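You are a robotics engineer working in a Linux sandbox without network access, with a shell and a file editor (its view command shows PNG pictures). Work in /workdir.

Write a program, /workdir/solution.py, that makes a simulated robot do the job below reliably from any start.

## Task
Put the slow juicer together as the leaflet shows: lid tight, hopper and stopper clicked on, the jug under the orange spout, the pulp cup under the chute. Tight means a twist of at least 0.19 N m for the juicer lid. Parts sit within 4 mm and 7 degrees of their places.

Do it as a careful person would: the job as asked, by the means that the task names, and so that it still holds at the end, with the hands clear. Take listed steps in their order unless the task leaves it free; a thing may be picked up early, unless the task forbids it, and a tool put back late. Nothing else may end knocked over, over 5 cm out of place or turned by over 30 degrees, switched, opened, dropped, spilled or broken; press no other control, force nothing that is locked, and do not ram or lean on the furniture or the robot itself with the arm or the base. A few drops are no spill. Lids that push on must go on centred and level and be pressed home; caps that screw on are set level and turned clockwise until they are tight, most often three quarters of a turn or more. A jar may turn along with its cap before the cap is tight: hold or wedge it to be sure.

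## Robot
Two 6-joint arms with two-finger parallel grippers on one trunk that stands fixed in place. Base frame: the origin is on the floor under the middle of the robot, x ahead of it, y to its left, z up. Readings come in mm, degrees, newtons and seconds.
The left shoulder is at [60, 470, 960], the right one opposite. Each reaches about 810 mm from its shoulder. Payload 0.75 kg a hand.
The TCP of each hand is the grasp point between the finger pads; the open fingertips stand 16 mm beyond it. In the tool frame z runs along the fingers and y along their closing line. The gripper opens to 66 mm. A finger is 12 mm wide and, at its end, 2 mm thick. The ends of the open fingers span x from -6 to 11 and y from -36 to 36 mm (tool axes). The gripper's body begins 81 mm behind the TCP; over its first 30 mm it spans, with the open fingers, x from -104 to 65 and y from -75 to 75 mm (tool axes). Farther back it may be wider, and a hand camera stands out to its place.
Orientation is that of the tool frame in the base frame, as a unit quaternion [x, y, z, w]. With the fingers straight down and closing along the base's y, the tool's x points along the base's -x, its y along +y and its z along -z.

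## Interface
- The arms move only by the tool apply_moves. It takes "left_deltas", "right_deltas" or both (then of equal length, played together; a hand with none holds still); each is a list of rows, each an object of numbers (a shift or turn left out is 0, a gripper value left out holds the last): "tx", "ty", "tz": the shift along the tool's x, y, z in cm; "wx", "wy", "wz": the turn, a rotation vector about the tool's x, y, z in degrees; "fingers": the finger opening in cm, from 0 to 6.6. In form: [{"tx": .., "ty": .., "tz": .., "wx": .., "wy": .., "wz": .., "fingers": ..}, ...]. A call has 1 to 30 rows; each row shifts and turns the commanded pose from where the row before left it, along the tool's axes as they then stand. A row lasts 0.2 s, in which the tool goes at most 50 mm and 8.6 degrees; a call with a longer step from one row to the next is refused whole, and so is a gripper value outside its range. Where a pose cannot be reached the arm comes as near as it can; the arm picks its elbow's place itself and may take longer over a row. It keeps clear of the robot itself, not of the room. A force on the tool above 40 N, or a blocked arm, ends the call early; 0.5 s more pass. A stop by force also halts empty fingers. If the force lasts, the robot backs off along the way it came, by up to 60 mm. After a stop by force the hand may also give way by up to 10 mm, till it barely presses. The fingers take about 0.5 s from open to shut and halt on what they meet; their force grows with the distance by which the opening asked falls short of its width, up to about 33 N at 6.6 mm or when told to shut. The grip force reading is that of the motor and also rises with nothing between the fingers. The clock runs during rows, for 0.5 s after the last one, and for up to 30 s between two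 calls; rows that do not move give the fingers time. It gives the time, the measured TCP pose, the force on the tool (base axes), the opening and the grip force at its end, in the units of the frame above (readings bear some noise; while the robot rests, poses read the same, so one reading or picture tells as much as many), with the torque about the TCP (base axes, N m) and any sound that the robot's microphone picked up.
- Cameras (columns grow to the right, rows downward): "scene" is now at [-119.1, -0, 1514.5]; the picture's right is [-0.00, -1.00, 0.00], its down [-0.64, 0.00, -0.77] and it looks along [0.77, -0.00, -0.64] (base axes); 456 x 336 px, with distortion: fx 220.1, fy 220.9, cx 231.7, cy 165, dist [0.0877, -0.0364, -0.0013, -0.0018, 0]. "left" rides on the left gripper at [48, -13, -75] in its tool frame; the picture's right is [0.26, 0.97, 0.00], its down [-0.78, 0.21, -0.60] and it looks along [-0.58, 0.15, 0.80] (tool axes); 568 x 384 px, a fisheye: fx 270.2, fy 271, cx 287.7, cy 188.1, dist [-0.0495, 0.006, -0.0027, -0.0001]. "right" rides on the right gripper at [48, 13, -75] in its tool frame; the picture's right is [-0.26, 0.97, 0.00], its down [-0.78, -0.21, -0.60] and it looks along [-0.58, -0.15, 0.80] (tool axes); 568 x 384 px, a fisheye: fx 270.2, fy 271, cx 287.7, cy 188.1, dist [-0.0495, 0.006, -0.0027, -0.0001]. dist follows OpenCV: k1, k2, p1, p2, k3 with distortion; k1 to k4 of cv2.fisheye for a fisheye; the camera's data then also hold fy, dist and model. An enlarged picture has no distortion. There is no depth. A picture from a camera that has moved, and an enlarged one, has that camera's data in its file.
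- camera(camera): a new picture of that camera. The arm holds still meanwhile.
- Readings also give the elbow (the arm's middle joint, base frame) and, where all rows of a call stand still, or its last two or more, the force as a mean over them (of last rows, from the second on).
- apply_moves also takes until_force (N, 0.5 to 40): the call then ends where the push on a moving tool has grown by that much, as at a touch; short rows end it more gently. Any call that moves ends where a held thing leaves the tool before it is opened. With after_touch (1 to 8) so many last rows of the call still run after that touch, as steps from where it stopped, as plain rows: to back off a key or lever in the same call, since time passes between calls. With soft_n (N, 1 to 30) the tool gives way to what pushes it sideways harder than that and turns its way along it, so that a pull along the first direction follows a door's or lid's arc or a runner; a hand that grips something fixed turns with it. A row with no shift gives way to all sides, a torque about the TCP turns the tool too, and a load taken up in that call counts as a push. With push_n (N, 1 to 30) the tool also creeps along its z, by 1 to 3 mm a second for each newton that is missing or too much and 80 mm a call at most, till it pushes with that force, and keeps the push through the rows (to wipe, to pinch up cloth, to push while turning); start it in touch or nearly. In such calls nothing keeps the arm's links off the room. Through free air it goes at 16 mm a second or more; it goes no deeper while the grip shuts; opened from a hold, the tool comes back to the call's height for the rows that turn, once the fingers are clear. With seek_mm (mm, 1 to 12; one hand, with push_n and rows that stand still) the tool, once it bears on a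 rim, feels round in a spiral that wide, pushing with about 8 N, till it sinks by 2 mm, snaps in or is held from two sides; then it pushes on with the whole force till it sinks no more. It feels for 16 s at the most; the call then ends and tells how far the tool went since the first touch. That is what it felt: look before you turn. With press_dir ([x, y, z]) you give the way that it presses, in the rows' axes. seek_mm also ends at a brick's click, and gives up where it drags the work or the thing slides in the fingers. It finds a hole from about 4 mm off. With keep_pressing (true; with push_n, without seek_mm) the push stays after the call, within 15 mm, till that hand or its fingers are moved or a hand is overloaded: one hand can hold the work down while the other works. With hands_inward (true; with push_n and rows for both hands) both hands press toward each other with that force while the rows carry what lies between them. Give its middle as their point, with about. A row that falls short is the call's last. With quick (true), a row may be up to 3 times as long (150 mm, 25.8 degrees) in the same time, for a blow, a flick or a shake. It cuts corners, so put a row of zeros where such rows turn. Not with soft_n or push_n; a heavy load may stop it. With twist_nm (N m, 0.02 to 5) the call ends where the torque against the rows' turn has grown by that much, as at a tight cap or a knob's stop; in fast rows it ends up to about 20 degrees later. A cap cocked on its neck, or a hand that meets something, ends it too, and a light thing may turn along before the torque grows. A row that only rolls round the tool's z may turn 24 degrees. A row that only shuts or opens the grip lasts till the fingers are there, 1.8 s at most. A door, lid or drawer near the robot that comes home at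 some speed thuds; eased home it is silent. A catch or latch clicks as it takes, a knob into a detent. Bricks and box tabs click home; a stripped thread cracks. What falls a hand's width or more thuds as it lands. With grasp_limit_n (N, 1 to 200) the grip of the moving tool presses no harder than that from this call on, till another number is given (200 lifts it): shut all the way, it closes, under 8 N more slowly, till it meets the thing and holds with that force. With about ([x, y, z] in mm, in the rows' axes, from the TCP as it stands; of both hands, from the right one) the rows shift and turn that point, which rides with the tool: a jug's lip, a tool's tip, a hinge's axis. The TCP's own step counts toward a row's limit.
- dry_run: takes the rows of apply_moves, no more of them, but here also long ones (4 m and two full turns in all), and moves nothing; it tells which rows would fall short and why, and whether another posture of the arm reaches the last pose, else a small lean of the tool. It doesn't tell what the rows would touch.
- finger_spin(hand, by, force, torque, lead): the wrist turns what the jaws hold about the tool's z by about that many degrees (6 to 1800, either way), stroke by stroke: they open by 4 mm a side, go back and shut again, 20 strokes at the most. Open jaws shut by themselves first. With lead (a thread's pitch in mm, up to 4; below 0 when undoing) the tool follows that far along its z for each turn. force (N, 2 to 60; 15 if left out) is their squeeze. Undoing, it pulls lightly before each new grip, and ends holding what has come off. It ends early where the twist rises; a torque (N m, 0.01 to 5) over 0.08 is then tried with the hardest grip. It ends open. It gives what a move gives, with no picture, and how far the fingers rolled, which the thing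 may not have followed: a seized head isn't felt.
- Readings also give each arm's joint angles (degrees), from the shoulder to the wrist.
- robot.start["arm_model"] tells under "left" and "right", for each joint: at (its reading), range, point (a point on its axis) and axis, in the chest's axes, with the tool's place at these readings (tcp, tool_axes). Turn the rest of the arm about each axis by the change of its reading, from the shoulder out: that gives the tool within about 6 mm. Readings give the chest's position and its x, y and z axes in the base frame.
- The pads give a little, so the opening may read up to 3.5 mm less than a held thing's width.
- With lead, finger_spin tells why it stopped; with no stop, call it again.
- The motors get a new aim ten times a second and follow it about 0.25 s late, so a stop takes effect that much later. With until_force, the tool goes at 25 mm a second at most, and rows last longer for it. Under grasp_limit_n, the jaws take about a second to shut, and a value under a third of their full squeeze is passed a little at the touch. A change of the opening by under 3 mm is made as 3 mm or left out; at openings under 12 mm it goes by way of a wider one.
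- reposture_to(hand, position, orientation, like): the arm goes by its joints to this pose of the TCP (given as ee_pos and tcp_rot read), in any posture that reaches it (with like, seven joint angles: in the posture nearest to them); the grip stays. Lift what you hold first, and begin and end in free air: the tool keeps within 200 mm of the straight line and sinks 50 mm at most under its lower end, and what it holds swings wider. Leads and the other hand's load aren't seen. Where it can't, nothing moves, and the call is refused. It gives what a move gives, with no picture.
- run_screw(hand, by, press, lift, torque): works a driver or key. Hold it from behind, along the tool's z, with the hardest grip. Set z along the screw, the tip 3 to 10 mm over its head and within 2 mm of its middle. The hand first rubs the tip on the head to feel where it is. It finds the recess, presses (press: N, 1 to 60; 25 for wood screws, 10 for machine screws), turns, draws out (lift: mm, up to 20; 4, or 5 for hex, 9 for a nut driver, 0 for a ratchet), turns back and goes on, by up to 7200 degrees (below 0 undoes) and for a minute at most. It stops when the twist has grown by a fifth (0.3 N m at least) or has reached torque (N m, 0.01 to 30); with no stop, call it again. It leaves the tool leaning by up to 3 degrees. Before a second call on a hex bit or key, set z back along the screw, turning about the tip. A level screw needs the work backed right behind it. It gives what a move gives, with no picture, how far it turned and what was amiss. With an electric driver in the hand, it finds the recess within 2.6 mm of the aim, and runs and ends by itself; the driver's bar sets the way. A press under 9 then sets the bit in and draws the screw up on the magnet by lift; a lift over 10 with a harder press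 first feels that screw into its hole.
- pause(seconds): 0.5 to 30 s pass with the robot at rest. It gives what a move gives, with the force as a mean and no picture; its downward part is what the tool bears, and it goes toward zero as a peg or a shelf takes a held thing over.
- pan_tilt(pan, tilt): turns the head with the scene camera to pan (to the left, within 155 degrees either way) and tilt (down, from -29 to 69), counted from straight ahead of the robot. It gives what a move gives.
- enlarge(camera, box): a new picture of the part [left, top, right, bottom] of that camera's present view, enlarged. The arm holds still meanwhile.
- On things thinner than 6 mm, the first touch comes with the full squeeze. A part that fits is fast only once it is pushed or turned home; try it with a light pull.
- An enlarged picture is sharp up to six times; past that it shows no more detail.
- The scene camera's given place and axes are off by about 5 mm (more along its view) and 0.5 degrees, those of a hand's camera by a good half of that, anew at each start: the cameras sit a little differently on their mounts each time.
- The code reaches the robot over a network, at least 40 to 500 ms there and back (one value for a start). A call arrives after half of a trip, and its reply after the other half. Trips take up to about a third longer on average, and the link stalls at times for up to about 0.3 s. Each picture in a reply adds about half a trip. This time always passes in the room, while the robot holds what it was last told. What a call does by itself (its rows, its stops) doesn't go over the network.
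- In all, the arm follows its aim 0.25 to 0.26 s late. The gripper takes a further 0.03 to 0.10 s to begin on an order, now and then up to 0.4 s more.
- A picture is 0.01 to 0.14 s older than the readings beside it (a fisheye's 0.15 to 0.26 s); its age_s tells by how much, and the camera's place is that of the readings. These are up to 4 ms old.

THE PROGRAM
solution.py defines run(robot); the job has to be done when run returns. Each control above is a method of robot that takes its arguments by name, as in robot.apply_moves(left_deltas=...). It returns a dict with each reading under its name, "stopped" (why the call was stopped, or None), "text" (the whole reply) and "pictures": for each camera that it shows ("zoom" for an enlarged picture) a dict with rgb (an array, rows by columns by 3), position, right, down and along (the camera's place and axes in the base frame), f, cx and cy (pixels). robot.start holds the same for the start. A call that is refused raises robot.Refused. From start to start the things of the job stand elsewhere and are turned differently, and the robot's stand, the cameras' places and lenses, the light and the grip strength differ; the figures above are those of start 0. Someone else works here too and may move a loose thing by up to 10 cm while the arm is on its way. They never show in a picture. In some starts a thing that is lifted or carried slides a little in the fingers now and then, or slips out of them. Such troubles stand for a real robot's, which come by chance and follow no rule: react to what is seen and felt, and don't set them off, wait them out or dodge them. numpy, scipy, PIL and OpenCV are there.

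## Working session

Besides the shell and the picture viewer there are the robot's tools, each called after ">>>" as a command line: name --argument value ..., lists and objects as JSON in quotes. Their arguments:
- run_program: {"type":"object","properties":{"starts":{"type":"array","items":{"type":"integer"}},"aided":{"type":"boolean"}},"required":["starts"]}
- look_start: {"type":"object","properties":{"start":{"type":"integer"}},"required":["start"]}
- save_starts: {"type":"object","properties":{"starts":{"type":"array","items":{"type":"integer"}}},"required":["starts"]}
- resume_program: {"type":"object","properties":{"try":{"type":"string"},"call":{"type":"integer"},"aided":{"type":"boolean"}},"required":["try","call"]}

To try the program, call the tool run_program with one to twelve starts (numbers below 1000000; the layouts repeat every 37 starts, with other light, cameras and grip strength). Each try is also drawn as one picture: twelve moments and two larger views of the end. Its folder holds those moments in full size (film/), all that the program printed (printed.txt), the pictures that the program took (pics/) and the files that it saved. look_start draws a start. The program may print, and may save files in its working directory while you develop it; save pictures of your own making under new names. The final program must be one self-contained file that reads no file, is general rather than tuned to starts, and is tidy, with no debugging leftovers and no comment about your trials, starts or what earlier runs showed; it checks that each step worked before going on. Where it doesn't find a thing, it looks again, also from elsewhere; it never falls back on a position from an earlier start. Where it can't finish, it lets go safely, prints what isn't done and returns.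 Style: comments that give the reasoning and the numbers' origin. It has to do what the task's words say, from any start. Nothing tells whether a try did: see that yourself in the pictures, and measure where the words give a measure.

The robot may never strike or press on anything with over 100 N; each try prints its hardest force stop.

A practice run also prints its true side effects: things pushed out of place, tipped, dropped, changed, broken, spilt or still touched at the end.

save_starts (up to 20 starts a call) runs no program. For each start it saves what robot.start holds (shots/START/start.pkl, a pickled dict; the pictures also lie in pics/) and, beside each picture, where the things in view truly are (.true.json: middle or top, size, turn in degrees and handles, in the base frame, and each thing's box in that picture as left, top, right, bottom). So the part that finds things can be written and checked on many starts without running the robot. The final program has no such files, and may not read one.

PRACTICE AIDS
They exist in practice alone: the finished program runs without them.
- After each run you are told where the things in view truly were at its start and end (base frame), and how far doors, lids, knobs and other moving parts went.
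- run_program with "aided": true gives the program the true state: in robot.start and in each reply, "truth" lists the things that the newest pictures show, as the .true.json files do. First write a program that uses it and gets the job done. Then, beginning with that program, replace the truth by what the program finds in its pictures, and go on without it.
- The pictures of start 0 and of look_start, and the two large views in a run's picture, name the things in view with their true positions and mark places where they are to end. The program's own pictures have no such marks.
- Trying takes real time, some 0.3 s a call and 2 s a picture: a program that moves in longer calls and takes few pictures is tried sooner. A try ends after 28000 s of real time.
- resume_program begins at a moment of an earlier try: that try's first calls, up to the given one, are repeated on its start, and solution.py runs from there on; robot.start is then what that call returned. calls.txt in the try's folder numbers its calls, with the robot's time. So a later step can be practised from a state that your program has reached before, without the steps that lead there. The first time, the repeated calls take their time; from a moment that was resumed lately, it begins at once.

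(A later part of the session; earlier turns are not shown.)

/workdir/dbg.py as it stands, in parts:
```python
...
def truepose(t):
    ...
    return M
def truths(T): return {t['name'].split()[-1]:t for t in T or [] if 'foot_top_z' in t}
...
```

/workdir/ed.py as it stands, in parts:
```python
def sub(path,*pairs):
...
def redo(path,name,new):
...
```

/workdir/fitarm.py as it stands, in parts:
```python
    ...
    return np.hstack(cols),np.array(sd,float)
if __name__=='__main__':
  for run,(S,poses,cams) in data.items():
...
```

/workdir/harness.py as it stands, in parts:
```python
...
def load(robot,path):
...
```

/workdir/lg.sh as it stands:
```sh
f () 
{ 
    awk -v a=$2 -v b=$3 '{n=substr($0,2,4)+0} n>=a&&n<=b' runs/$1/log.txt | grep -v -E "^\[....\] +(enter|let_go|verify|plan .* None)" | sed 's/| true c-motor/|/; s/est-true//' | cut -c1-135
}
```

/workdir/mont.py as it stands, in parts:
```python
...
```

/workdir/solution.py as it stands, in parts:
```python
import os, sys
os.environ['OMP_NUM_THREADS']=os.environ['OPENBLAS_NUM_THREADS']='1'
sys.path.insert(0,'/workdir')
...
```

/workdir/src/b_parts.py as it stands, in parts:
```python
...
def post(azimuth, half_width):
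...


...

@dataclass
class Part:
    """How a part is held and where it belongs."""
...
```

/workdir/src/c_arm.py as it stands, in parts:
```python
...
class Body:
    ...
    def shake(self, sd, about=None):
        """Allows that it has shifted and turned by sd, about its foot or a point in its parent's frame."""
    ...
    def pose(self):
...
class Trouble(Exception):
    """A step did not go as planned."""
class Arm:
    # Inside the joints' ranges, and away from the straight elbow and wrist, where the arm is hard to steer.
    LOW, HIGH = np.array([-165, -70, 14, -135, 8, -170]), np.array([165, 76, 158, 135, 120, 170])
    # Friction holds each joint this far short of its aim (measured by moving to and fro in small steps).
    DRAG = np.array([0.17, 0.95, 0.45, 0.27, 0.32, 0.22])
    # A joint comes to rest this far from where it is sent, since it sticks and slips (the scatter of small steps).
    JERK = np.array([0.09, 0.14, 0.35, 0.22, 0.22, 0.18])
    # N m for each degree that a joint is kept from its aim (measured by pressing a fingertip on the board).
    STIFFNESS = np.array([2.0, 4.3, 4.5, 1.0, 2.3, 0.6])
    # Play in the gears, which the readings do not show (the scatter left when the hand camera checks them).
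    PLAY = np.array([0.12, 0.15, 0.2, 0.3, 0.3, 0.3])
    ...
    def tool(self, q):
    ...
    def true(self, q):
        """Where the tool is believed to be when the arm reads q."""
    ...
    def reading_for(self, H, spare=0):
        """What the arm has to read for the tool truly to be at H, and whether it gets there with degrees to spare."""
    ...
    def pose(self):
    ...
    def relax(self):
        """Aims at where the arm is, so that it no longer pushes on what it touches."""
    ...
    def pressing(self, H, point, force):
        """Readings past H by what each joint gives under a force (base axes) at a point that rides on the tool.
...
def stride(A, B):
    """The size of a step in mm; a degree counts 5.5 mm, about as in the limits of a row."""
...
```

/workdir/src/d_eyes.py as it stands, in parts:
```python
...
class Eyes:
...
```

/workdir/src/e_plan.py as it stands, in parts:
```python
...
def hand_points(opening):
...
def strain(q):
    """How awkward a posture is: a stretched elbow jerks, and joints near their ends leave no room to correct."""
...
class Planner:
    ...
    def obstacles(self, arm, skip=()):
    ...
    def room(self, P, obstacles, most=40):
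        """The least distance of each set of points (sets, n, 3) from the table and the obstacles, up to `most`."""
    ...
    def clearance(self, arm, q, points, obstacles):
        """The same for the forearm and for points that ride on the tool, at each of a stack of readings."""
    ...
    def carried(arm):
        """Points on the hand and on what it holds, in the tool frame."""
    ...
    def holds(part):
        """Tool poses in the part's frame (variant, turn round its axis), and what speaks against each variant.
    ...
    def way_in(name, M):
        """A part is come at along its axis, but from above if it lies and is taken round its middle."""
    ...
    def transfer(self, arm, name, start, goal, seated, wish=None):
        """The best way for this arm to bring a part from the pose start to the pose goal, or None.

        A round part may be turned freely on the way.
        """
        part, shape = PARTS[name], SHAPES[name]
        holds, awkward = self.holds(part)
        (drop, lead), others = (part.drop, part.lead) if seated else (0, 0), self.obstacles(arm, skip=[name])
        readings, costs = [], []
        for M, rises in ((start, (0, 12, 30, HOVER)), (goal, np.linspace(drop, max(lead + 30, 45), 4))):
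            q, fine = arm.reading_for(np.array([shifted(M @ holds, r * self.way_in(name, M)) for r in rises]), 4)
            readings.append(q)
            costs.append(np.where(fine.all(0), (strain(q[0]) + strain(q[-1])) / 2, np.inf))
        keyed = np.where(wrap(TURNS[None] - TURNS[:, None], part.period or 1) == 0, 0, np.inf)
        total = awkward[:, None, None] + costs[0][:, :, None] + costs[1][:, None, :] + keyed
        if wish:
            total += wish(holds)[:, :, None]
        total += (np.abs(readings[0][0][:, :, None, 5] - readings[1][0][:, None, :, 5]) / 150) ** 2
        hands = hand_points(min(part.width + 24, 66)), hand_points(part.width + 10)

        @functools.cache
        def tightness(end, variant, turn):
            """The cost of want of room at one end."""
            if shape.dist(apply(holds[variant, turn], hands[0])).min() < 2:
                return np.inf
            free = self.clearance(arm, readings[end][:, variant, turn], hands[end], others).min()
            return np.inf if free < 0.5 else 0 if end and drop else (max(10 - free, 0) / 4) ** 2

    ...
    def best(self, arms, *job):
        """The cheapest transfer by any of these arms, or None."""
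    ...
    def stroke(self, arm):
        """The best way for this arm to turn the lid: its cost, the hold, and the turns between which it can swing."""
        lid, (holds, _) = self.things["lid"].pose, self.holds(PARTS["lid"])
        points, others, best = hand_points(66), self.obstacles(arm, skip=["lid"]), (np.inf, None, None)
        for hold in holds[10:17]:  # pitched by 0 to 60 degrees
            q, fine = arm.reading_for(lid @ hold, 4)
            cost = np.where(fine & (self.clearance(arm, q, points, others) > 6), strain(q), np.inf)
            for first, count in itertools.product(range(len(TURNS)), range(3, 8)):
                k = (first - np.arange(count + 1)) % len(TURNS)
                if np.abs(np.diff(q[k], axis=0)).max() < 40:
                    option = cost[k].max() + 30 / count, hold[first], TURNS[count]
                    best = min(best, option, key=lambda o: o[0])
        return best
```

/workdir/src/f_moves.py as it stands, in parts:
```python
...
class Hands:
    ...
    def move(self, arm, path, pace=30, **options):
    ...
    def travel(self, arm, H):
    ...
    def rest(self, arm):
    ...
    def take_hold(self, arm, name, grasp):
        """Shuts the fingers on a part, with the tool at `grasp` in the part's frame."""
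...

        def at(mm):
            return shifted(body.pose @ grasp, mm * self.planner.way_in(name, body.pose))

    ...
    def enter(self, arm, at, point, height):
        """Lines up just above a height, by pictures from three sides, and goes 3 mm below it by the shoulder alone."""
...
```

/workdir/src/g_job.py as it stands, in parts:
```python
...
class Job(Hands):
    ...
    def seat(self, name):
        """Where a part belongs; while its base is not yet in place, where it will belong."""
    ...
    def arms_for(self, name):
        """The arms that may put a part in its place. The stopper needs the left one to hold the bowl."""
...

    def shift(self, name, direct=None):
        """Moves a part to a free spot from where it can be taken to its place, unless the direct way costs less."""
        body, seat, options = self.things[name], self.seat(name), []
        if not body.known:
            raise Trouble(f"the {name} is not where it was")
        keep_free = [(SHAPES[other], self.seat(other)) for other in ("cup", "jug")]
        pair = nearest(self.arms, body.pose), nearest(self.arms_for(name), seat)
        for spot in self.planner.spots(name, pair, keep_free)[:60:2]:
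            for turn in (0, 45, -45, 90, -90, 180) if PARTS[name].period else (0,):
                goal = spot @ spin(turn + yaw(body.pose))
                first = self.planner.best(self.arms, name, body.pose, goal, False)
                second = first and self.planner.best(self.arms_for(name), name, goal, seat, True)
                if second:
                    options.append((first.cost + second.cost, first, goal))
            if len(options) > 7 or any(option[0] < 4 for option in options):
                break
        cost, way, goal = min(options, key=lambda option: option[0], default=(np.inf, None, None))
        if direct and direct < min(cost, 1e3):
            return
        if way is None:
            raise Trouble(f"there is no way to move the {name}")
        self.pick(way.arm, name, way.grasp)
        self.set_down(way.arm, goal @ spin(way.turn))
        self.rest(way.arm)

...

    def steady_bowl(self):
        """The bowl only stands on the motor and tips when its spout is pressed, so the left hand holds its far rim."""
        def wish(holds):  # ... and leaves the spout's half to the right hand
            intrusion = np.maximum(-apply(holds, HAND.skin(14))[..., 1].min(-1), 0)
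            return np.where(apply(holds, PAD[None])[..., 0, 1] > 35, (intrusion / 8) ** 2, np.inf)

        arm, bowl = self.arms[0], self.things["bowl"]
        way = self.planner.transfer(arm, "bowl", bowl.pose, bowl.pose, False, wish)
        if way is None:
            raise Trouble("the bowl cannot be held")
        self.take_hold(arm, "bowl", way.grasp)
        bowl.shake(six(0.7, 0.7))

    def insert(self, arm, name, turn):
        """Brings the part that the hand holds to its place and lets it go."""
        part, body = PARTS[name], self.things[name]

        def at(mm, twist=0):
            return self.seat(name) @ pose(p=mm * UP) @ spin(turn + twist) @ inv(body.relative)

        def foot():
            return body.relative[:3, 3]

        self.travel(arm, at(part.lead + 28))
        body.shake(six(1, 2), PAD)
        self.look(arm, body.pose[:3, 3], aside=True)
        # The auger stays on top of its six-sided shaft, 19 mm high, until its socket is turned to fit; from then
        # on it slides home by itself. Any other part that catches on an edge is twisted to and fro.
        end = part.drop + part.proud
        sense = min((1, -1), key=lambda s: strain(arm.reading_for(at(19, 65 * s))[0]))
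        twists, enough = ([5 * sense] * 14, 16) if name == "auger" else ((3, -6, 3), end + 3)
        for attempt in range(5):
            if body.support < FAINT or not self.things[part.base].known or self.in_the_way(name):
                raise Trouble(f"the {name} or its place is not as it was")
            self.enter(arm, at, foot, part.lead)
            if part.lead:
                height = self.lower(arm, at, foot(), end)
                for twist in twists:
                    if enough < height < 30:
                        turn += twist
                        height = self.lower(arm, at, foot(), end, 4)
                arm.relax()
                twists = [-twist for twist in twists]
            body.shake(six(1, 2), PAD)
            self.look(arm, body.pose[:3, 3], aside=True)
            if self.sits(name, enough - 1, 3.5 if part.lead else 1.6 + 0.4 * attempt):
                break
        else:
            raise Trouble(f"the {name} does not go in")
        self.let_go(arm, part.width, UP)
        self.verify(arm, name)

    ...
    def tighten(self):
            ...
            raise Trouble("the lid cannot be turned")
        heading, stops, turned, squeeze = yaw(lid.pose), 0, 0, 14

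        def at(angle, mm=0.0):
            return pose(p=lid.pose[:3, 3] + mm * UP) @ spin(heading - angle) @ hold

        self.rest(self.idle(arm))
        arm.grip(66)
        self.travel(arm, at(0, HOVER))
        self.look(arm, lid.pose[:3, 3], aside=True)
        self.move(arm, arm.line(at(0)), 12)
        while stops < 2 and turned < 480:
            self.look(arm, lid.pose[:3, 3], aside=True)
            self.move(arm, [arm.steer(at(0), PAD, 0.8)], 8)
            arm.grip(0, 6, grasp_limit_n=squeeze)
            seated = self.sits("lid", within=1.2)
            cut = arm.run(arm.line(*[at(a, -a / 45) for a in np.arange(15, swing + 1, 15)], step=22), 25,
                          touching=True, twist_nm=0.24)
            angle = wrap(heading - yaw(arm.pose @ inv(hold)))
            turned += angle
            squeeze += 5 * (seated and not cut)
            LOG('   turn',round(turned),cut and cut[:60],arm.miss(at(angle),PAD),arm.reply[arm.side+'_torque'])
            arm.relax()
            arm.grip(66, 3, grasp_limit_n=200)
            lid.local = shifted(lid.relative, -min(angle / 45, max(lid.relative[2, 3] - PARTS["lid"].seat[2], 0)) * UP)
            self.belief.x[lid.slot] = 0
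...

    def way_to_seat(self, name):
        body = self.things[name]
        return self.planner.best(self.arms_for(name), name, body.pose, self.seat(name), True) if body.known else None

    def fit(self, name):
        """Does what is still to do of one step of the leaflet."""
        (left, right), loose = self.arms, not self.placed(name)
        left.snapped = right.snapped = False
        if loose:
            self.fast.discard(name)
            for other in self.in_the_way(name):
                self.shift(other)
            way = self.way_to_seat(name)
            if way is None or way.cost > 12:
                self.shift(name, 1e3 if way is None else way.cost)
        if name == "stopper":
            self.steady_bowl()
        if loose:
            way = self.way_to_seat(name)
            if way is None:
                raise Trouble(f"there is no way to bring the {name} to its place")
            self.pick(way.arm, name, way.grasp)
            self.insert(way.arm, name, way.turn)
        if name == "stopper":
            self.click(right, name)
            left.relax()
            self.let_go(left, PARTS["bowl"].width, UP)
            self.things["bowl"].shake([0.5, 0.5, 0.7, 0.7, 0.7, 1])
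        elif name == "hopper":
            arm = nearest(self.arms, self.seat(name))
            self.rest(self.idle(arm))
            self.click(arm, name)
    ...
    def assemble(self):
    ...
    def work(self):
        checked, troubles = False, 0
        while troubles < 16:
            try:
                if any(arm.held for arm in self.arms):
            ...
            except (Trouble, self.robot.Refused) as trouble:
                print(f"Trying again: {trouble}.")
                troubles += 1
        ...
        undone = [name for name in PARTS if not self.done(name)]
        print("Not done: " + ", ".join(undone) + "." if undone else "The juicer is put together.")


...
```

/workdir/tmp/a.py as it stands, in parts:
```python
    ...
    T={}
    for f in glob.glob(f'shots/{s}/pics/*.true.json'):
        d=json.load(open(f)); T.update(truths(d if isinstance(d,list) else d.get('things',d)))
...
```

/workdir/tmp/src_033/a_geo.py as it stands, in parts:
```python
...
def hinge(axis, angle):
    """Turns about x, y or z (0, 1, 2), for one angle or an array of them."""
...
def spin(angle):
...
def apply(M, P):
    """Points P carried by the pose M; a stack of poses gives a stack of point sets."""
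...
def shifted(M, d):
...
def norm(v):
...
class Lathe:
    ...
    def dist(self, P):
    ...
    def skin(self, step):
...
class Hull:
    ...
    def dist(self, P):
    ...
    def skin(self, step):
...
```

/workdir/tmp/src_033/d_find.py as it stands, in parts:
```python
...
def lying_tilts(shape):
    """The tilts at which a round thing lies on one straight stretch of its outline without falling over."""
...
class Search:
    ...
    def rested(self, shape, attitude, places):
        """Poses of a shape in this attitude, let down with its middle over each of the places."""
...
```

```bash
cd /workdir; cat > fake.py <<'E'
"python3 fake.py first last [v]: kinematic dry run of the whole job with perfect knowledge"
import os; os.environ['OMP_NUM_THREADS']=os.environ['OPENBLAS_NUM_THREADS']='1'
import sys,json,glob,traceback
from dbg import *
from src.g_job import *
import src.g_job as G, src.f_moves as F, src.d_eyes as DE, src.c_arm as CA
V=len(sys.argv)>3
START=pickle.load(open('shots/0/start.pkl','rb'))
def layout(s):
    T={}
    for f in glob.glob(f'shots/{s}/pics/*.true.json'):
        d=json.load(open(f)); T.update(truths(d if isinstance(d,list) else d.get('things',d)))
    return T
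LAY=[layout(s) for s in range(20)]
class R:
    start=START; Refused=RuntimeError
W={}
def run_(self,path,pace=30,touching=False,**o):
    J=W['J']; last=self.q; qs=[]
    for g in path:
        qs+=list(np.linspace(last,g,int(stride(self.tool(last),self.tool(g))/15)+2)[1:]); last=g
    qs=np.array(qs)
    if np.any(qs<self.LOW-4)or np.any(qs>self.HIGH+3): W['notes'].append(f'limit@{W["cur"]}{qs.min(0).round()}{qs.max(0).round()}')
    if pace>=25 and not touching and 'motor' in J.things and J.things['motor'].known:
        c=J.planner.clearance(self,qs,J.planner.carried(self),J.planner.obstacles(self))
        if c.min()<3 and W['cur']!='lid' and c.min()<min(c[0],c[-1])-0.5: W['notes'].append(f'close@{W["cur"]} {c.min():.0f}')
    W['n']+=1; W['len']+=len(qs); self.q=np.array(path[-1]); self.reply={'text':'','left_torque':0,'right_torque':0}
    if 'twist_nm' in o:
        W['tw']+=1
        if W['tw']>3: return 'torque'
    if W.get('click') and pace==5: self.snapped=True
def grip(self,opening,rows=2,**o):
    J=W['J']
    if opening==0:
        P=apply(self.pose,PAD); d,n=min((float(b.shape.dist(apply(inv(b.pose),P[None]))[0]),n) for n,b in J.things.items() if n in PARTS and b.known)
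        if n=='lid' or W['cur']=='lid' and norm(P-apply(J.things['lid'].pose,(0,0,50)))<8: n,d='lid',0
        opening=PARTS[n].width if d<3 else 0
    self.opening=opening
    for s,f in self.fingers.items(): f.local=pose(p=(0,s*opening/2,0))
CA.Arm.run=run_; CA.Arm.grip=grip; CA.Arm.relax=lambda s:None
F.Hands.look=lambda s,*a,**k:[]; DE.Eyes.refit=lambda *a,**k:None; DE.Eyes.aim_head=lambda *a:None
F.Hands.survey=lambda s:[s.rest(a) for a in s.arms]
G.LOG=lambda *a:None
def wrapm(cls,name,pre=None,post=None):
    f=getattr(cls,name)
    def g(self,*a,**k):
        if pre: pre(self,*a)
        try: out=f(self,*a,**k)
        finally:
            if name=='click': W['click']=0
        if post: out=post(self,out,*a)
        return out
    setattr(cls,name,g)
wrapm(G.Job,'fit',lambda J,n:W.update(cur=n,low=0))
wrapm(G.Job,'click',lambda J,*a:W.update(click=1))
wrapm(G.Job,'shift',lambda J,n,*a:W['notes'].append(f'shift {n}') if n not in('sieve','stopper') or V else 0)
def planned(J,way,name):
    if way and (way.cost>9 or V): W['notes'].append(f'{name} {way.arm.side[0]} {way.cost:.0f}')
    return way
wrapm(G.Job,'way_to_seat',None,planned)
low=F.Hands.lower
def lower(J,arm,at,point,end,*a):
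    if W['cur']=='auger' and arm.held and W['low']<13 and norm((arm.held.pose-J.seat('auger'))[:2,3])<5:
        W['low']+=1; J.move(arm,[arm.pressing(at(19),point,-4*UP)],5,touching=True); J.move(arm,[arm.reading_for(at(19))[0]],5,touching=True); return 19
    return low(J,arm,at,point,end,*a)
F.Hands.lower=lower
def say(t):
    if not t.startswith('The juicer'): W['notes'].append(f'!!{W["cur"]}: '+t.replace('Trying again: ',''))
    if sum(n.startswith('!!') for n in W['notes'])>2: raise SystemExit
G.print=say
def make(k):
    rng=np.random.default_rng(k); J=G.Job(R()); W.update(J=J,notes=[],n=0,len=0,tw=0,cur='',click=0)
    for a in J.arms:
        J.belief.x[a.offset]=rng.normal(size=6)*[.7,1,1,2,2.5,2]; J.belief.x[a.stand]=rng.normal(size=6)*[8,5,5,.3,.5,.2]
    T=LAY[k%20]; m=np.array(T['motor']['centre'])*[1,1,0]
    new=m if k<20 else np.array([rng.choice([371,421,471,471]),rng.choice([-80,-30,20,70,120]),0])
    J.things['board'].put(pose(p=new+(85,0,745)),six(0,0)); J.things['motor'].put(pose(p=new+(0,0,757)),six(0,0))
    S=Search(J.eyes,[])
    for n in PARTS:
        t=T.get(n) or LAY[0][n]; M=truepose(t); c=np.array([*(M[:2,3]-m[:2]+new[:2]),0]); sh=SHAPES[n]
        A=spin(yaw(M) if k<20 or n in('bowl','cage') else rng.uniform(0,360)); w=rng.uniform(0,360)
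        if t['tilt']>45 or (k>=20 and n in('stopper','pusher') and rng.random()<.2): A=spin(w)@hinge(1,lying_tilts(sh)[0])
        elif t['tilt']>5:
            o=c-new-(85,0,0); w=90*np.sign(o[1]) if abs(o[1])-400>abs(o[0])-170 else 90-90*np.sign(o[0]); A=spin(w)@hinge(1,t['tilt'])@spin(-w)@A
        J.things[n].put(S.rested(sh,A,c[None])[0],six(0,0))
    for b in J.things.values(): b.support=.8
    return J,new
if __name__=='__main__':
  for k in range(int(sys.argv[1]),int(sys.argv[2])+1):
    J,new=make(k); t=time.process_time()
    try: J.assemble()
    except SystemExit: pass
    except Exception: W['notes'].append(traceback.format_exc()[-400:])
    print(k,new[:2].astype(int),W['n'],f'{time.process_time()-t:.0f}s','; '.join(dict.fromkeys(W['notes']))[:330],flush=True)
E
(python3 fake.py 0 9 > tmp/f0.txt 2>&1 & python3 fake.py 10 19 > tmp/f1.txt 2>&1; wait); cat tmp/f0.txt tmp/f1.txt
```

```text
0 [421 -30] 125 11s !!cup: the cup does not go in.; !!jug: the jug does not sit right.; !!stopper: no free way for the right hand.
1 [421 120] 74 1s !!cup: the cup does not go in.
2 [471 -80] 74 4s !!cup: the cup does not go in.
3 [371  20] 74 3s !!cup: the cup does not go in.
4 [471 -30] 116 14s !!cup: the cup does not go in.; !!jug: the jug does not sit right.; !!stopper: no free way for the right hand.
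5 [471  70] 74 3s !!cup: the cup does not go in.
6 [371 120] 208 9s !!cup: the cup does not sit right.; !!jug: the jug does not sit right.; !!lid: the right hand cannot reach.
7 [421  70] 74 1s !!cup: the cup does not go in.
8 [421  20] 74 3s !!cup: the cup does not go in.
9 [371  20] 99 10s !!cup: the cup does not sit right.; !!jug: the jug does not sit right.; !!stopper: no free way for the right hand.
10 [471  70] 74 5s !!cup: the cup does not go in.
11 [421  20] 74 4s !!cup: the cup does not go in.
12 [371 120] 207 9s !!cup: the cup does not sit right.; !!jug: the jug does not sit right.; !!lid: the right hand cannot reach.
13 [421 -30] 91 8s !!cup: the cup does not sit right.; !!jug: the jug does not sit right.; !!stopper: no free way for the right hand.
14 [421  70] 74 4s !!cup: the cup does not go in.
15 [371  70] 258 44s !!cup: the cup does not sit right.; !!jug: the jug does not sit right.
16 [421 -30] 74 7s !!cup: the cup does not go in.
17 [421 -30] 74 8s !!cup: the cup does not go in.
18 [371  20] 90 27s !!cup: the cup does not sit right.; !!jug: the jug does not sit right.; !!stopper: no free way for the right hand.
19 [371 -30] 74 4s !!cup: the cup does not go in.
```

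```bash
cd /workdir; python3 - <<'E'
from ed import *
sub('fake.py','def say(t):','''wrapm(G.Job,'enter',None,lambda J,o,arm,at,point,h:h==0 and J.move(arm,[arm.reading_for(at(0))[0]],3,touching=True))
def say(t):
    if V: W['notes'].append(''.join(f'{f.name}:{f.lineno} ' for f in traceback.extract_tb(sys.exc_info()[2])))''')
E
cat > ff.sh <<'E'
a=$1; b=$2; m=$(( (a+b)/2 ))
(python3 fake.py $a $m $3 > tmp/f0.txt 2>&1 & python3 fake.py $((m+1)) $b $3 > tmp/f1.txt 2>&1; wait); cat tmp/f0.txt tmp/f1.txt
E
python3 - <<'E'
import sys; sys.argv=['x',0,0,'v']
from fake import *
for k in (0,6):
    J,new=make(k)
    try: J.assemble()
    except SystemExit: pass
    print(W['notes'])
E
```

```text
['cup l 0', 'cup l 0', 'shift sieve', 'jug r 0', 'jug r 0', 'sieve r 0', 'sieve r 0', 'bowl r 1', 'bowl r 1', 'shift stopper', 'stopper r 4', 'work:315 g:48 fit:243 pick:139 take_hold:119 travel:32 route:91 ', '!!stopper: no free way for the right hand.', 'stopper r 2', 'stopper r 4', 'work:315 g:48 fit:243 pick:139 take_hold:119 travel:32 route:91 ', '!!stopper: no free way for the right hand.', 'stopper r 2', 'stopper r 4', 'work:315 g:48 fit:243 pick:139 take_hold:119 travel:32 route:91 ', '!!stopper: no free way for the right hand.']
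['cup l 0', 'cup l 0', 'shift sieve', 'jug r 1', 'jug r 1', 'sieve r 0', 'sieve r 0', 'bowl l 0', 'bowl l 0', 'shift stopper', 'stopper r 1', 'cage l 0', 'cage l 0', 'strainer l 0', 'strainer l 0', 'auger l 0', 'auger l 0', 'lid r 2', 'lid r 2', 'work:315 g:48 fit:255 tighten:193 travel:31 ', '!!lid: the right hand cannot reach.', 'hopper r 2', 'hopper r 2', 'pusher l 0', 'pusher l 0', '']
```

```bash
cd /workdir; python3 - <<'E'
import sys; sys.argv=['x',0,0,'v']
from fake import *
import src.e_plan as EP
r=EP.Planner.route
def route(P,arm,goal):
    try: return r(P,arm,goal)
    except Trouble:
        print(arm.side,arm.q,goal,arm.true(goal)[:3,3],'left',P.arms[0].q,P.arms[0].pose[:3,3],'motor',P.things['motor'].pose[:3,3])
        pts=P.carried(arm)
        for sh,M in P.obstacles(arm):
            c=P.clearance(arm,np.array([arm.q,goal]),pts,[(sh,M)])
            if c.min()<25: print([n for n,s in {**SHAPES,'HAND':HAND,'LEAF':LEAFLET}.items() if s is sh],c)
        raise SystemExit
EP.Planner.route=route
for k in (0,4,9):
    J,new=make(k)
    try: J.assemble()
    except SystemExit: pass
E
```

```text
right [ -31.9    -1.24  100.53   32.83  100.12 -119.65] [  71.97   64.38   43.94  -27.19   60.91 -111.41] [348.27  88.98 840.67] left [-51.2   38.19  68.27   6.79  34.74 -11.31] [458.76  14.69 959.95] motor [421. -30. 757.]
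['cup'] [40.   18.69]
['bowl'] [40.  22.6]
['HAND'] [40.   22.56]
right [ -31.9    -1.24  100.53   32.83  100.12 -119.65] [  66.25   63.17   46.76  -42.4    50.93 -118.01] [398.45  87.61 839.38] left [-45.05  46.01  52.41  -0.96  43.76  -0.26] [508.76  14.69 959.95] motor [471. -30. 757.]
['cup'] [40.   13.62]
['bowl'] [40.  20.5]
['HAND'] [40.  24.6]
right [ -31.9    -1.24  100.53   32.83  100.12 -119.65] [ 77.87  63.67  45.67 -54.51  44.95  77.57] [299.73 161.93 840.97] left [-54.07  28.41  82.05  14.62  42.03 -32.18] [397.39  72.09 960.66] motor [371.  20. 757.]
['cup'] [40.   15.21]
['HAND'] [40.   18.41]
```

```bash
cd /workdir; cat > tmp/e1.py <<'E'
from ed import *
sub('e_plan','total += wish(holds)[:, :, None]','total += wish(holds)[:, None, :]',
'''@dataclass
class Transfer''','''def trespass(holds, side, border):
    """The cost of each hold for the hand's reaching over the line y = border from the left (1) or the right (-1)."""
    return (np.maximum(side * (border - apply(holds, HAND.skin(14))[..., 1]), 0).max(-1) / 8) ** 2


@dataclass
class Transfer''',
'''        A round part may be turned freely on the way.
''','''        A round part may be turned freely on the way. `wish` gives a further cost of each hold at the goal.
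''',
'''            cost = np.where(fine & (self''','''            fine &= arm.reading_for(shifted(lid @ hold, 40 * UP), 2)[1]
            cost = np.where(fine & (self''')
redo('g_job','steady_bowl','''
    def steady_bowl(self):
        """The bowl only stands on the motor and tips when its spout is pressed, so the left hand holds its far rim."""
        def wish(holds):
            return np.where(apply(holds, PAD[None])[..., 0, 1] > 35, trespass(holds, 1, 0), np.inf)

        arm, bowl = self.arms[0], self.things["bowl"]
        way = self.planner.transfer(arm, "bowl", bowl.pose, bowl.pose, False, wish)
        if way is None:
            raise Trouble("the bowl cannot be held")
        self.take_hold(arm, "bowl", way.grasp)
        bowl.shake(six(0.7, 0.7))

    def over_seat(self, body, turn, mm):
        """The tool's pose that has a held part so many mm above its place."""
        return self.seat(body.name) @ pose(p=mm * UP) @ spin(turn) @ inv(body.relative)
''')
redo('g_job','way_to_seat','')
sub('g_job','''    def shift(self''','''    def way_to_seat(self, name, start=None):
        """The best way to bring a part to its place from where it is, or from another pose."""
        if not self.things[name].known:
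            raise Trouble(f"the {name} is not where it was")
        start = self.things[name].pose if start is None else start
        wish = (lambda holds: trespass(holds, -1, 70)) if name == "stopper" else None  # room for the left hand
        return self.planner.best(self.arms_for(name), name, start, self.seat(name), True, wish)

    def shift(self''',
'self.planner.best(self.arms_for(name), name, goal, seat, True)','self.way_to_seat(name, goal)',
'''        if name == "stopper":
            self.steady_bowl()
        if loose:
            way = self.way_to_seat(name)
''','''                way = self.way_to_seat(name)
''',
'''            self.insert(way.arm, name, way.turn)
''','''            self.travel(way.arm, self.over_seat(way.arm.held, way.turn, PARTS[name].lead + 28))
        if name == "stopper":
            self.steady_bowl()
        if loose:
            self.insert(way.arm, name, way.turn)
''',
'''            return self.seat(name) @ pose(p=mm * UP) @ spin(turn + twist) @ inv(body.relative)
''','''            return self.over_seat(body, turn + twist, mm)
''',
'''        self.travel(arm, at(part.lead + 28))
''','',
'"""Brings the part that the hand holds to its place and lets it go."""','"""Lowers the part that the hand holds above its place into it, and lets it go."""',
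'self.travel(arm, at(0, HOVER))','self.travel(arm, at(0, 40))')
sub('fake.py','def planned(J,way,name):\n    if way and','def planned(J,way,name,*a):\n    if not a and way and')
E
PYTHONPATH=. python3 tmp/e1.py; bash ff.sh 0 19
```

```text
0 [421 -30] 242 15s 
1 [421 120] 255 9s shift hopper
2 [471 -80] 233 17s cage l 12; limit@auger[-43.  73.   1. -36.  68.  55.][-42.  76.   7. -36.  72.  55.]; limit@auger[-42.  76.   0. -37.  72.  55.][-42.  76.   0. -37.  72.  55.]; limit@auger[-42.  76.   0. -39.  74.  58.][-42.  77.   0. -38.  75.  60.]; limit@auger[-42.  77.   0. -39.  75.  61.][-42.  77.   0. -39.  75.  61.]; !!auger: the left h
3 [371  20] 235 21s 
4 [471 -30] 233 23s 
5 [471  70] 246 51s !!stopper: no free way for the left hand.
6 [371 120] 242 8s 
7 [421  70] 233 26s 
8 [421  20] 232 32s 
9 [371  20] 243 18s 
10 [471  70] 79 36s !!stopper: no free way for the left hand.
11 [421  20] 241 27s 
12 [371 120] 241 12s 
13 [421 -30] 234 14s 
14 [421  70] 87 66s !!stopper: no free way for the left hand.
15 [371  70] 234 35s 
16 [421 -30] 242 20s 
17 [421 -30] 242 18s 
18 [371  20] 233 27s 
19 [371 -30] 54 28s !!stopper: there is no way to move the stopper.
```

```bash
cd /workdir; cat > tmp/dr.py <<'E'
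import sys; ks=list(map(int,sys.argv[1:])); sys.argv=['x',0,0,'v']; sys.path.insert(0,'/workdir')
from fake import *
import src.e_plan as EP
r=EP.Planner.route
def route(P,arm,goal):
    try: return r(P,arm,goal)
    except Trouble:
        print(W['cur'],arm.side,arm.held and arm.held.name,arm.q.round(),goal.round(),arm.pose[:3,3].round(),arm.true(goal)[:3,3].round(),'motor',P.things['motor'].pose[:3,3])
        pts=P.carried(arm)
        for sh,M in P.obstacles(arm):
            c=P.clearance(arm,np.array([arm.q,goal]),pts,[(sh,M)])
            if c.min()<25: print([n for n,s in {**SHAPES,'HAND':HAND,'LEAF':LEAFLET}.items() if s is sh],c)
        raise SystemExit
EP.Planner.route=route
for k in ks:
    J,new=make(k)
    try: J.assemble()
    except SystemExit: pass
E
python3 tmp/dr.py 5 10 14
```

```text
stopper left stopper [ 22.  45.  93. -38.  68. 141.] [-61.  53.  75.  51.  27. -79.] [426. 487. 815.] [402.  -8. 817.] motor [471.  70. 757.]
['motor'] [40.   11.77]
['jug'] [40.   12.14]
['bowl'] [40.    8.31]
stopper left stopper [-18.  43.  94.  64.  28. -94.] [-62.  53.  75.  51.  31. -80.] [582. 387. 827.] [402.  -8. 817.] motor [471.  70. 757.]
['motor'] [40.   11.77]
['jug'] [40.   12.14]
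['bowl'] [40.    8.31]
stopper left stopper [ -19.   38.   97.   44.   57. -122.] [-67.  54.  71.  42.  46. -79.] [470. 438. 828.] [353.  -9. 818.] motor [421.  70. 757.]
['motor'] [40.   11.36]
['jug'] [40.    7.28]
['bowl'] [40.    7.28]
```

```bash
cd /workdir; python3 - <<'E'
import cv2,numpy as np,glob
ims=[cv2.resize(cv2.imread(glob.glob(f'shots/{s}/pics/*scene.png')[0]),None,fx=1.2,fy=1.2) for s in (3,5,19)]
cv2.imwrite('tmp/m.jpg',np.hstack(ims))
E
python3 - <<'E'
import json,glob
d=json.load(open(glob.glob('/workdir/shots/5/pics/*scene.true.json')[0]))
for t in (d if isinstance(d,list) else d.get('things',d)):
    if t['name'].split()[-1] not in 'cup jug sieve bowl stopper cage strainer auger lid hopper pusher'.split(): print(t)
E
```

```text
{'name': 'juicer motor', 'centre': [471.0, 70.0, 838.0], 'size': [136.0, 136.0, 162.0], 'yaw': -90.0, 'tilt': 0, 'foot_top_z': [757.0, 919.0], 'box': [200, 116, 233, 159]}
{'name': 'long bamboo board', 'centre': [556.0, 70.0, 751.0], 'size': [800.0, 340.0, 12.0], 'yaw': -90.0, 'tilt': 0, 'foot_top_z': [745.0, 757.0], 'box': [118, 106, 314, 166]}
```

View /workdir/tmp/m.jpg

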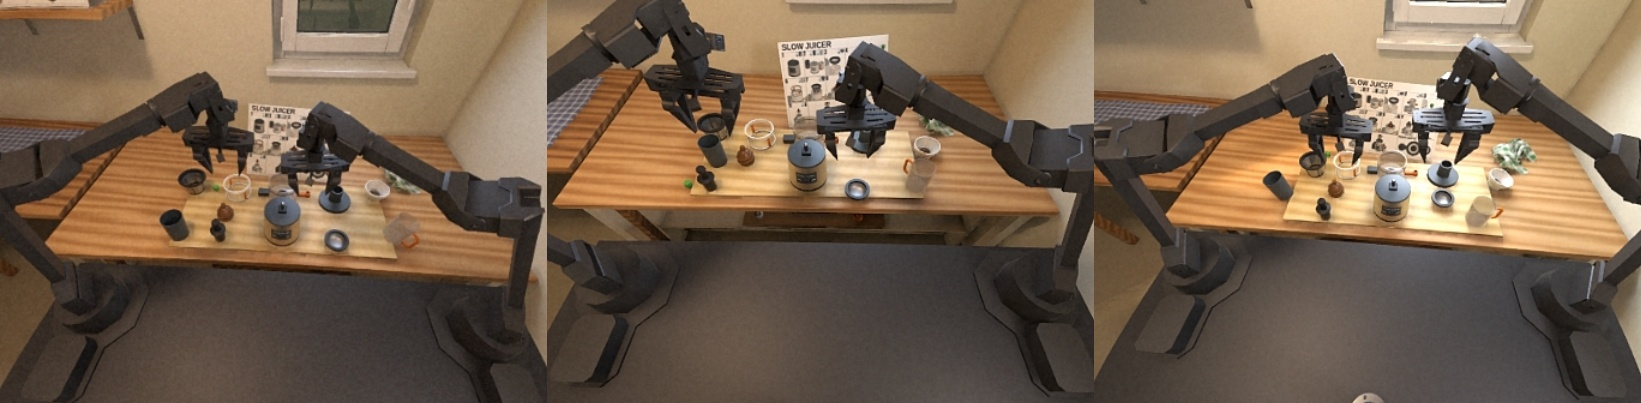

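```bash
cd /workdir; cat > tmp/e1.py <<'E'
from ed import *
sub('e_plan','''            free = self.clearance(arm, readings[end][:, variant, turn], hands[end], others).min()
''','''            q = readings[end][:, variant, turn]
            way_out = np.array([shifted(arm.true(q[-1]), mm * UP) for mm in (30, 60, 90, 120)])
            free = min(self.clearance(arm, q, hands[end], others).min(),
                       self.room(apply(way_out, hands[end][::2]), others).min() - 4)
''',
'''        keyed = np.where(''','''        if seated and name == "auger":  # it must be free to turn by a sixth, one way or the other
            swings = [np.max([np.roll(costs[1], sense * k, 1) for k in range(6)], 0) for sense in (1, -1)]
            costs[1] = (costs[1] + np.minimum(*swings)) / 2
        keyed = np.where(''')
sub('g_job','''        sense = min((1, -1), key=lambda s: strain(arm.reading_for(at(19, 65 * s))[0]))
''','''        q, fine = arm.reading_for(np.array([[at(19, sense * twist) for twist in TURNS[:6]] for sense in (1, -1)]))
        sense = (1, -1)[np.where(fine, strain(q), 1e3).sum(1).argmin()]
''')
E
PYTHONPATH=. python3 tmp/e1.py; bash ff.sh 0 19
```

```text
0 [421 -30] 242 24s 
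1 [421 120] 255 13s shift hopper
2 [471 -80] 136 30s cage l 12; shift auger; !!auger: there is no way to move the auger.
3 [371  20] 235 40s 
4 [471 -30] 233 33s 
5 [471  70] 236 51s 
6 [371 120] 242 12s 
7 [421  70] 234 44s 
8 [421  20] 232 50s 
9 [371  20] 243 19s 
10 [471  70] 237 36s 
11 [421  20] 241 54s 
12 [371 120] 241 16s 
13 [421 -30] 234 20s 
14 [421  70] 242 48s 
15 [371  70] 234 69s 
16 [421 -30] 242 24s 
17 [421 -30] 242 23s 
18 [371  20] 233 41s 
19 [371 -30] 54 55s !!stopper: there is no way to move the stopper.
```

```bash
cd /workdir; cat > tmp/e1.py <<'E'
from ed import *
sub('e_plan','''            swings = [np.max([np.roll(costs[1], sense * k, 1) for k in range(6)], 0) for sense in (1, -1)]
            costs[1] = (costs[1] + np.minimum(*swings)) / 2
''','''            low = np.where(fine[0] & fine[1], strain(q[0]), np.inf)
            swings = [np.max([np.roll(low, sense * k, 1) for k in range(6)], 0) for sense in (1, -1)]
            costs[1] = (costs[1] + np.minimum(*swings)) / 2
''')
E
PYTHONPATH=. python3 tmp/e1.py; python3 - <<'E'
import sys; sys.argv=['x',0,0,'v']
from fake import *
import src.e_plan as EP
t=EP.Planner.transfer
def tr(P,arm,name,start,goal,*a):
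    o=t(P,arm,name,start,goal,*a)
    if W['cur']==NAME and name==NAME: print(arm.side[0],start[:2,3].round(),goal[:2,3].round(),o and round(o.cost,1),end=' | ')
    return o
EP.Planner.transfer=tr
for k,NAME in ((2,'auger'),):
    J,new=make(k)
    def say(t): print(t); raise SystemExit
    G.print=say
    try: J.assemble()
    except SystemExit: pass
E
```

```text
l [526. 142.] [471. -80.] None | r [526. 142.] [471. -80.] None | l [526. 142.] [500. 109.] 0.0 | r [526. 142.] [500. 109.] None | l [500. 109.] [471. -80.] None | r [500. 109.] [471. -80.] None | l [526. 142.] [525. 134.] 0.0 | r [526. 142.] [525. 134.] None | l [525. 134.] [471. -80.] None | r [525. 134.] [471. -80.] None | l [526. 142.] [500. 134.] 0.0 | r [526. 142.] [500. 134.] None | l [500. 134.] [471. -80.] None | r [500. 134.] [471. -80.] None | l [526. 142.] [525. 159.] 0.0 | r [526. 142.] [525. 159.] None | l [525. 159.] [471. -80.] None | r [525. 159.] [471. -80.] None | l [526. 142.] [550. 134.] 0.0 | r [526. 142.] [550. 134.] None | l [550. 134.] [471. -80.] None | r [550. 134.] [471. -80.] None | l [526. 142.] [575.   9.] 2.5 | r [526. 142.] [575.   9.] None | l [575.   9.] [471. -80.] None | r [575.   9.] [471. -80.] None | l [526. 142.] [575.  59.] 0.5 | r [526. 142.] [575.  59.] None | l [575.  59.] [471. -80.] None | r [575.  59.] [471. -80.] None | l [526. 142.] [575.  84.] 0.3 | r [526. 142.] [575.  84.] None | l [575.  84.] [471. -80.] None | r [575.  84.] [471. -80.] None | l [526. 142.] [525. 184.] 0.0 | r [526. 142.] [525. 184.] None | l [525. 184.] [471. -80.] None | r [525. 184.] [471. -80.] None | l [526. 142.] [575. 109.] 0.3 | r [526. 142.] [575. 109.] None | l [575. 109.] [471. -80.] None | r [575. 109.] [471. -80.] None | l [526. 142.] [575. -16.] None | r [526. 142.] [575. -16.]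 None | l [526. 142.] [500. 209.] 0.0 | r [526. 142.] [500. 209.] None | l [500. 209.] [471. -80.] None | r [500. 209.] [471. -80.] None | l [526. 142.] [600.   9.] 2.7 | r [526. 142.] [600.   9.] None | l [600.   9.] [471. -80.] None | r [600.   9.] [471. -80.] None | l [526. 142.] [600. -16.] 10.7 | r [526. 142.] [600. -16.] None | l [600. -16.] [471. -80.] None | r [600. -16.] [471. -80.] None | l [526. 142.] [425. 259.] 0.1 | r [526. 142.] [425. 259.] None | l [425. 259.] [471. -80.] None | r [425. 259.] [471. -80.] None | l [526. 142.] [600.  59.] 1.2 | r [526. 142.] [600.  59.] None | l [600.  59.] [471. -80.] None | r [600.  59.] [471. -80.] None | l [526. 142.] [550. 184.] 0.0 | r [526. 142.] [550. 184.] None | l [550. 184.] [471. -80.] None | r [550. 184.] [471. -80.] None | l [526. 142.] [450. 259.] 0.1 | r [526. 142.] [450. 259.] None | l [450. 259.] [471. -80.] None | r [450. 259.] [471. -80.] None | l [526. 142.] [500. 234.] 0.0 | r [526. 142.] [500. 234.] None | l [500. 234.] [471. -80.] None | r [500. 234.] [471. -80.] None | l [526. 142.] [600. 109.] 0.3 | r [526. 142.] [600. 109.] None | l [600. 109.] [471. -80.] None | r [600. 109.] [471. -80.] None | l [526. 142.] [475. 259.] 0.1 | r [526. 142.] [475. 259.] None | l [475. 259.] [471. -80.] None | r [475. 259.] [471. -80.] None | l [526. 142.] [550. 209.] 0.0 | r [526. 142.] [550. 209.] None | l [550. 209.] [471. -80.] None | r [550. 209.] [471. -80.] None | l [526. 142.] [625.  34.] 2.9 | r [526. 142.] [625.  34.] None | l [625.  34.] [471. -80.] None | r [625.  34.] [471. -80.] None | l [526. 142.] [525. 234.] 0.0 | r [526. 142.] [525. 234.] None | l [525. 234.] [471. -80.] None | r [525. 234.] [471. -80.] None | l [526. 142.] [575. 184.] 0.0 | r [526. 142.] [575. 184.] None | l [575. 184.] [471. -80.]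 None | r [575. 184.] [471. -80.] None | l [526. 142.] [625. -41.] None | r [526. 142.] [625. -41.] None | l [526. 142.] [500. 259.] 0.1 | r [526. 142.] [500. 259.] None | l [500. 259.] [471. -80.] None | r [500. 259.] [471. -80.] None | l [526. 142.] [625.  84.] 1.3 | r [526. 142.] [625.  84.] None | l [625.  84.] [471. -80.] None | r [625.  84.] [471. -80.] None | l [526. 142.] [ 575. -166.] None | r [526. 142.] [ 575. -166.] None | l [526. 142.] [ 600. -141.] None | r [526. 142.] [ 600. -141.] None | Trying again: there is no way to move the auger.
```

```bash
cd /workdir; . ./lg.sh; f 033_start2 1032 1184 | grep -v look | head -20; python3 - <<'E'
import sys; sys.argv=['x',0,0,'v']
from fake import *
J,new=make(2); G.STOP=None
def say(t): raise SystemExit
G.print=say
sh=G.Job.shift
def stop(J,n,*a):
    if n=='auger': raise SystemExit
    sh(J,n,*a)
G.Job.shift=stop
try: J.assemble()
except SystemExit: pass
P=J.planner; arm=J.arms[0]; holds,aw=P.holds(PARTS['auger']); M=J.seat('auger')
for v in range(12,21):
    q,fine=arm.reading_for(np.array([shifted(M@holds[v],r*UP) for r in (0,33,66,98)]),4)
    c=P.clearance(arm,q[0],hand_points(27),P.obstacles(arm,['auger']))
    k=np.nonzero(fine[0])[0]
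    print(v*10-100,[(TURNS[i],int(fine[:,i].sum()),round(c[i]),*q[0,i,[2,4]].round()) for i in k].__repr__().replace('np.int64','').replace('np.float64','').replace('(','').replace(')',''))
E
```

```text
[1032] == FIT auger t 1626.0 cpu 237 22:39:05
[1032]   plan auger left cost 2.6 turn 45 pad [ 0.  0. 68.] lean 50
[1032] pick left auger [ 2.  6. 76.] 
[1042]    held gap 15.6 grip 33.0 F [-4.1  0.6 -0.3] q [-19.4  63.3  54.  -53.9  71.1 111.8]
[1045] insert left auger 45 
[1078]    lowered to 51.2 of -3.0 F [ 12.1 -14.6   1. ]
[1104]    lowered to 63.4 of -3.0 F [ 1.9 -2.3  3.8]
[1128]    lowered to 32.1 of -3.0 F [ 0.8 -3.   3.3]
[1163]    lowered to 21.5 of -3.0 F [-0.8  0.8  6. ]
[1166]    lowered to 12.4 of -3.0 F [ 2.7 -2.2  4.1]
[1168]    lowered to 8.1 of -3.0 F [ 0.7 -1.7  3.3]
[1171]    lowered to 0.2 of -3.0 F [ 1.6 -0.3  3.4]
[1184] == FIT lid t 1833.6 cpu 261 22:42:15
[1184]   plan lid right cost 0.2 turn 30 pad [ 0.  0. 50.] lean 30
[1184] pick right lid [-3. -2. 60.] 
20 []
30 []
40 [300, 1, 15, 33.0, 46.0, 315, 1, 15, 32.0, 46.0]
50 [270, 1, 11, 29.0, 53.0, 285, 3, 11, 44.0, 36.0, 300, 4, 11, 50.0, 26.0, 315, 4, 11, 50.0, 26.0, 330, 3, 11, 43.0, 38.0, 345, 1, 11, 26.0, 55.0]
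60 [270, 3, 5, 42.0, 44.0, 285, 4, 5, 55.0, 25.0, 330, 4, 5, 54.0, 27.0, 345, 3, 5, 40.0, 47.0]
70 [270, 4, -1, 49.0, 42.0, 285, 4, -1, 63.0, 23.0, 330, 4, -1, 62.0, 26.0, 345, 4, -1, 48.0, 44.0]
80 [270, 4, -2, 54.0, 45.0, 285, 4, -2, 67.0, 30.0, 330, 4, -2, 66.0, 32.0, 345, 4, -2, 52.0, 47.0]
90 [270, 4, -8, 55.0, 51.0, 285, 4, -9, 68.0, 40.0, 345, 4, -2, 53.0, 53.0]
100 [270, 4, -3, 54.0, 58.0, 345, 4, -2, 52.0, 60.0]
```

```bash
cd /workdir; cat > tmp/e1.py <<'E'
from ed import *
sub('e_plan','''        if seated and name == "auger":  # it must be free to turn by a sixth, one way or the other
            low = np.where(fine[0] & fine[1], strain(q[0]), np.inf)
            swings = [np.max([np.roll(low, sense * k, 1) for k in range(6)], 0) for sense in (1, -1)]
            costs[1] = (costs[1] + np.minimum(*swings)) / 2
''','''        if seated and name == "auger":  # it must be free to turn by 30 degrees either way
            low = np.where(fine[0], strain(q[0]), np.inf)
            costs[1] = (costs[1] + np.max([np.roll(low, k, 1) for k in range(-2, 3)], 0)) / 2
''')
sub('g_job','''        q, fine = arm.reading_for(np.array([[at(19, sense * twist) for twist in TURNS[:6]] for sense in (1, -1)]))
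        sense = (1, -1)[np.where(fine, strain(q), 1e3).sum(1).argmin()]
        twists, enough = ([5 * sense] * 14, 16) if name == "auger" else ((3, -6, 3), end + 3)
''','''        sweep = [*range(5, 31, 5), 20, 10, *range(0, -31, -5)]
        twists, enough = (sweep, 16) if name == "auger" else ((3, -3, 0), end + 3)
''',
'''        def at(mm, twist=0):
''','''        def at(mm):
''',
'''            self.enter(arm, at, foot, part.lead)
            if part.lead:
                height = self.lower(arm, at, foot(), end)
                for twist in twists:
                    if enough < height < 30:
                        turn += twist
                        height = self.lower(arm, at, foot(), end, 4)
                arm.relax()
                twists = [-twist for twist in twists]
''','''            twist = 0
            self.enter(arm, at, foot, part.lead)
            if part.lead:
                height = self.lower(arm, at, foot(), end)
                for twist in twists if enough < height < 30 else ():
                    height = self.lower(arm, at, foot(), end, 4)
                    if height <= enough:
                        break
                arm.relax()
''')
sub('fake.py',"W['low']<13","W['low']<15")
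E
PYTHONPATH=. python3 tmp/e1.py; bash ff.sh 20 59
```

```text
Still running in the background as job /tmp/bash_jobs.1000/a824e92353e6 (pid 7397).
```

```bash
cat /tmp/bash_jobs.1000/a824e92353e6/stdout
```

```text
20 [421  70] 245 62s 
21 [471 -30] 46 4s shift bowl; !!bowl: there is no way to move the bowl.
22 [421  70] 245 60s 
23 [371 120] 237 29s 
24 [421  70] 235 67s 
25 [471  20] 66 64s !!stopper: no free way for the right hand.
26 [371 120] 245 15s 
27 [371  70] 238 77s 
28 [421 -80] 237 23s 
29 [471  70] 73 45s !!stopper: no free way for the right hand.
30 [371  20] 238 55s 
31 [471  70] 73 34s !!stopper: no free way for the right hand.
32 [471 120] 98 9s !!stopper: the right hand cannot reach.
33 [371 120] 238 17s 
34 [471 -80] 253 24s shift cage
35 [471 -30] 236 44s 
36 [471  20] 116 27s shift strainer; !!strainer: there is no way to move the strainer.
37 [471  70] 250 32s 
38 [471  70] 251 57s !!stopper: no free way for the left hand.
39 [471  70] 55 10s !!stopper: there is no way to move the stopper.
40 [471  20] 46 3s shift bowl; !!bowl: there is no way to move the bowl.
41 [371 120] 246 56s 
42 [471  70] 251 46s 
43 [471 120] 55 43s !!stopper: there is no way to move the stopper.
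44 [471 -30] 236 44s 
45 [471 -30] 238 66s 
46 [421 -80] 245 16s 
47 [421  70] 238 59s 
48 [421 -30] 235 58s 
49 [421 120] 249 21s 
50 [471  20] 240 32s 
51 [471 -80] 115 11s shift strainer; !!strainer: there is no way to move the strainer.
52 [371  20] 246 55s 
53 [371 120] 235 12s 
54 [421 -30] 245 26s 
55 [471 -30] 37 4s shift bowl; !!bowl: there is no way to move the bowl.
56 [471  70] 249 33s 
57 [471  20] 46 3s shift bowl; !!bowl: there is no way to move the bowl.
58 [471 -80] 238 28s 
59 [471  70] 55 14s !!stopper: there is no way to move the stopper.
```

```bash
cd /workdir; cat > tmp/e1.py <<'E'
from ed import *
sub('c_arm','np.array([165, 76, 158','np.array([165, 80, 158')
sub('e_plan','''            q, fine = arm.reading_for(np.array([shifted(M @ holds, r * self.way_in(name, M)) for r in rises]), 4)
            readings.append(q)
            costs.append(np.where(fine.all(0), (strain(q[0]) + strain(q[-1])) / 2, np.inf))
''','''            poses = np.array([shifted(M @ holds, r * self.way_in(name, M)) for r in rises])
            (q, fine), cramped = arm.reading_for(poses, 1.5), ~arm.reading_for(poses, 5)[1].all(0)
            readings.append(q)
            costs.append(np.where(fine.all(0), (strain(q[0]) + strain(q[-1])) / 2 + 4 * cramped, np.inf))
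''')
E
PYTHONPATH=. python3 tmp/e1.py; sed -i 's/for k in range(int(sys.argv\[1\]),int(sys.argv\[2\])+1):/for k in (range(int(sys.argv[1]),int(sys.argv[2])+1) if sys.argv[2]!="-" else map(int,sys.argv[1].split(","))):/' fake.py; (python3 fake.py 21,36,40,51,55,57,39,43,59,19 - > tmp/f0.txt 2>&1 & python3 tmp/dr.py 25 29 31 38 > tmp/f1.txt; python3 fake.py 32 - v | cut -c1-900 >> tmp/f1.txt; wait); cat tmp/f0.txt tmp/f1.txt
```

```text
21 [471 -30] 245 56s 
36 [471  20] 256 61s strainer l 12; shift strainer
40 [471  20] 248 47s 
51 [471 -80] 115 10s shift strainer; !!strainer: there is no way to move the strainer.
55 [471 -30] 235 57s 
57 [471  20] 249 48s 
39 [471  70] 55 17s !!stopper: there is no way to move the stopper.
43 [471 120] 55 66s !!stopper: there is no way to move the stopper.
59 [471  70] 55 30s !!stopper: there is no way to move the stopper.
19 [371 -30] 234 77s 
stopper right None [ -32.   -1.  101.   33.  100. -120.] [ 66.  59.  62. -56.  69. 116.] [ 301. -489. 1069.] [400. -57. 841.] motor [471.  20. 757.]
['motor'] [40.   8.3]
['jug'] [40.    6.52]
['bowl'] [40.   11.89]
stopper right None [ -32.   -1.  101.   33.  100. -120.] [ 67.  62.  48. -39.  70. 101.] [ 297. -512. 1050.] [401.  -8. 842.] motor [471.  70. 757.]
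['motor'] [40.    7.93]
['jug'] [40.    5.64]
['bowl'] [40.    9.87]
stopper left stopper [ -24.   50.   69.   33.   60. -105.] [-62.  57.  59.  29.  45. -69.] [555. 368. 828.] [403.  -9. 818.] motor [471.  70. 757.]
['motor'] [40.   11.36]
['jug'] [40.    7.21]
['bowl'] [40.    7.78]
32 [471 120] 98 11s cup l 0; shift sieve; jug r 0; sieve r 0; bowl l 1; shift stopper; stopper r 2; work:322 g:48 fit:253 g:48 click:175 travel:31 ; !!stopper: the right hand cannot reach.
```

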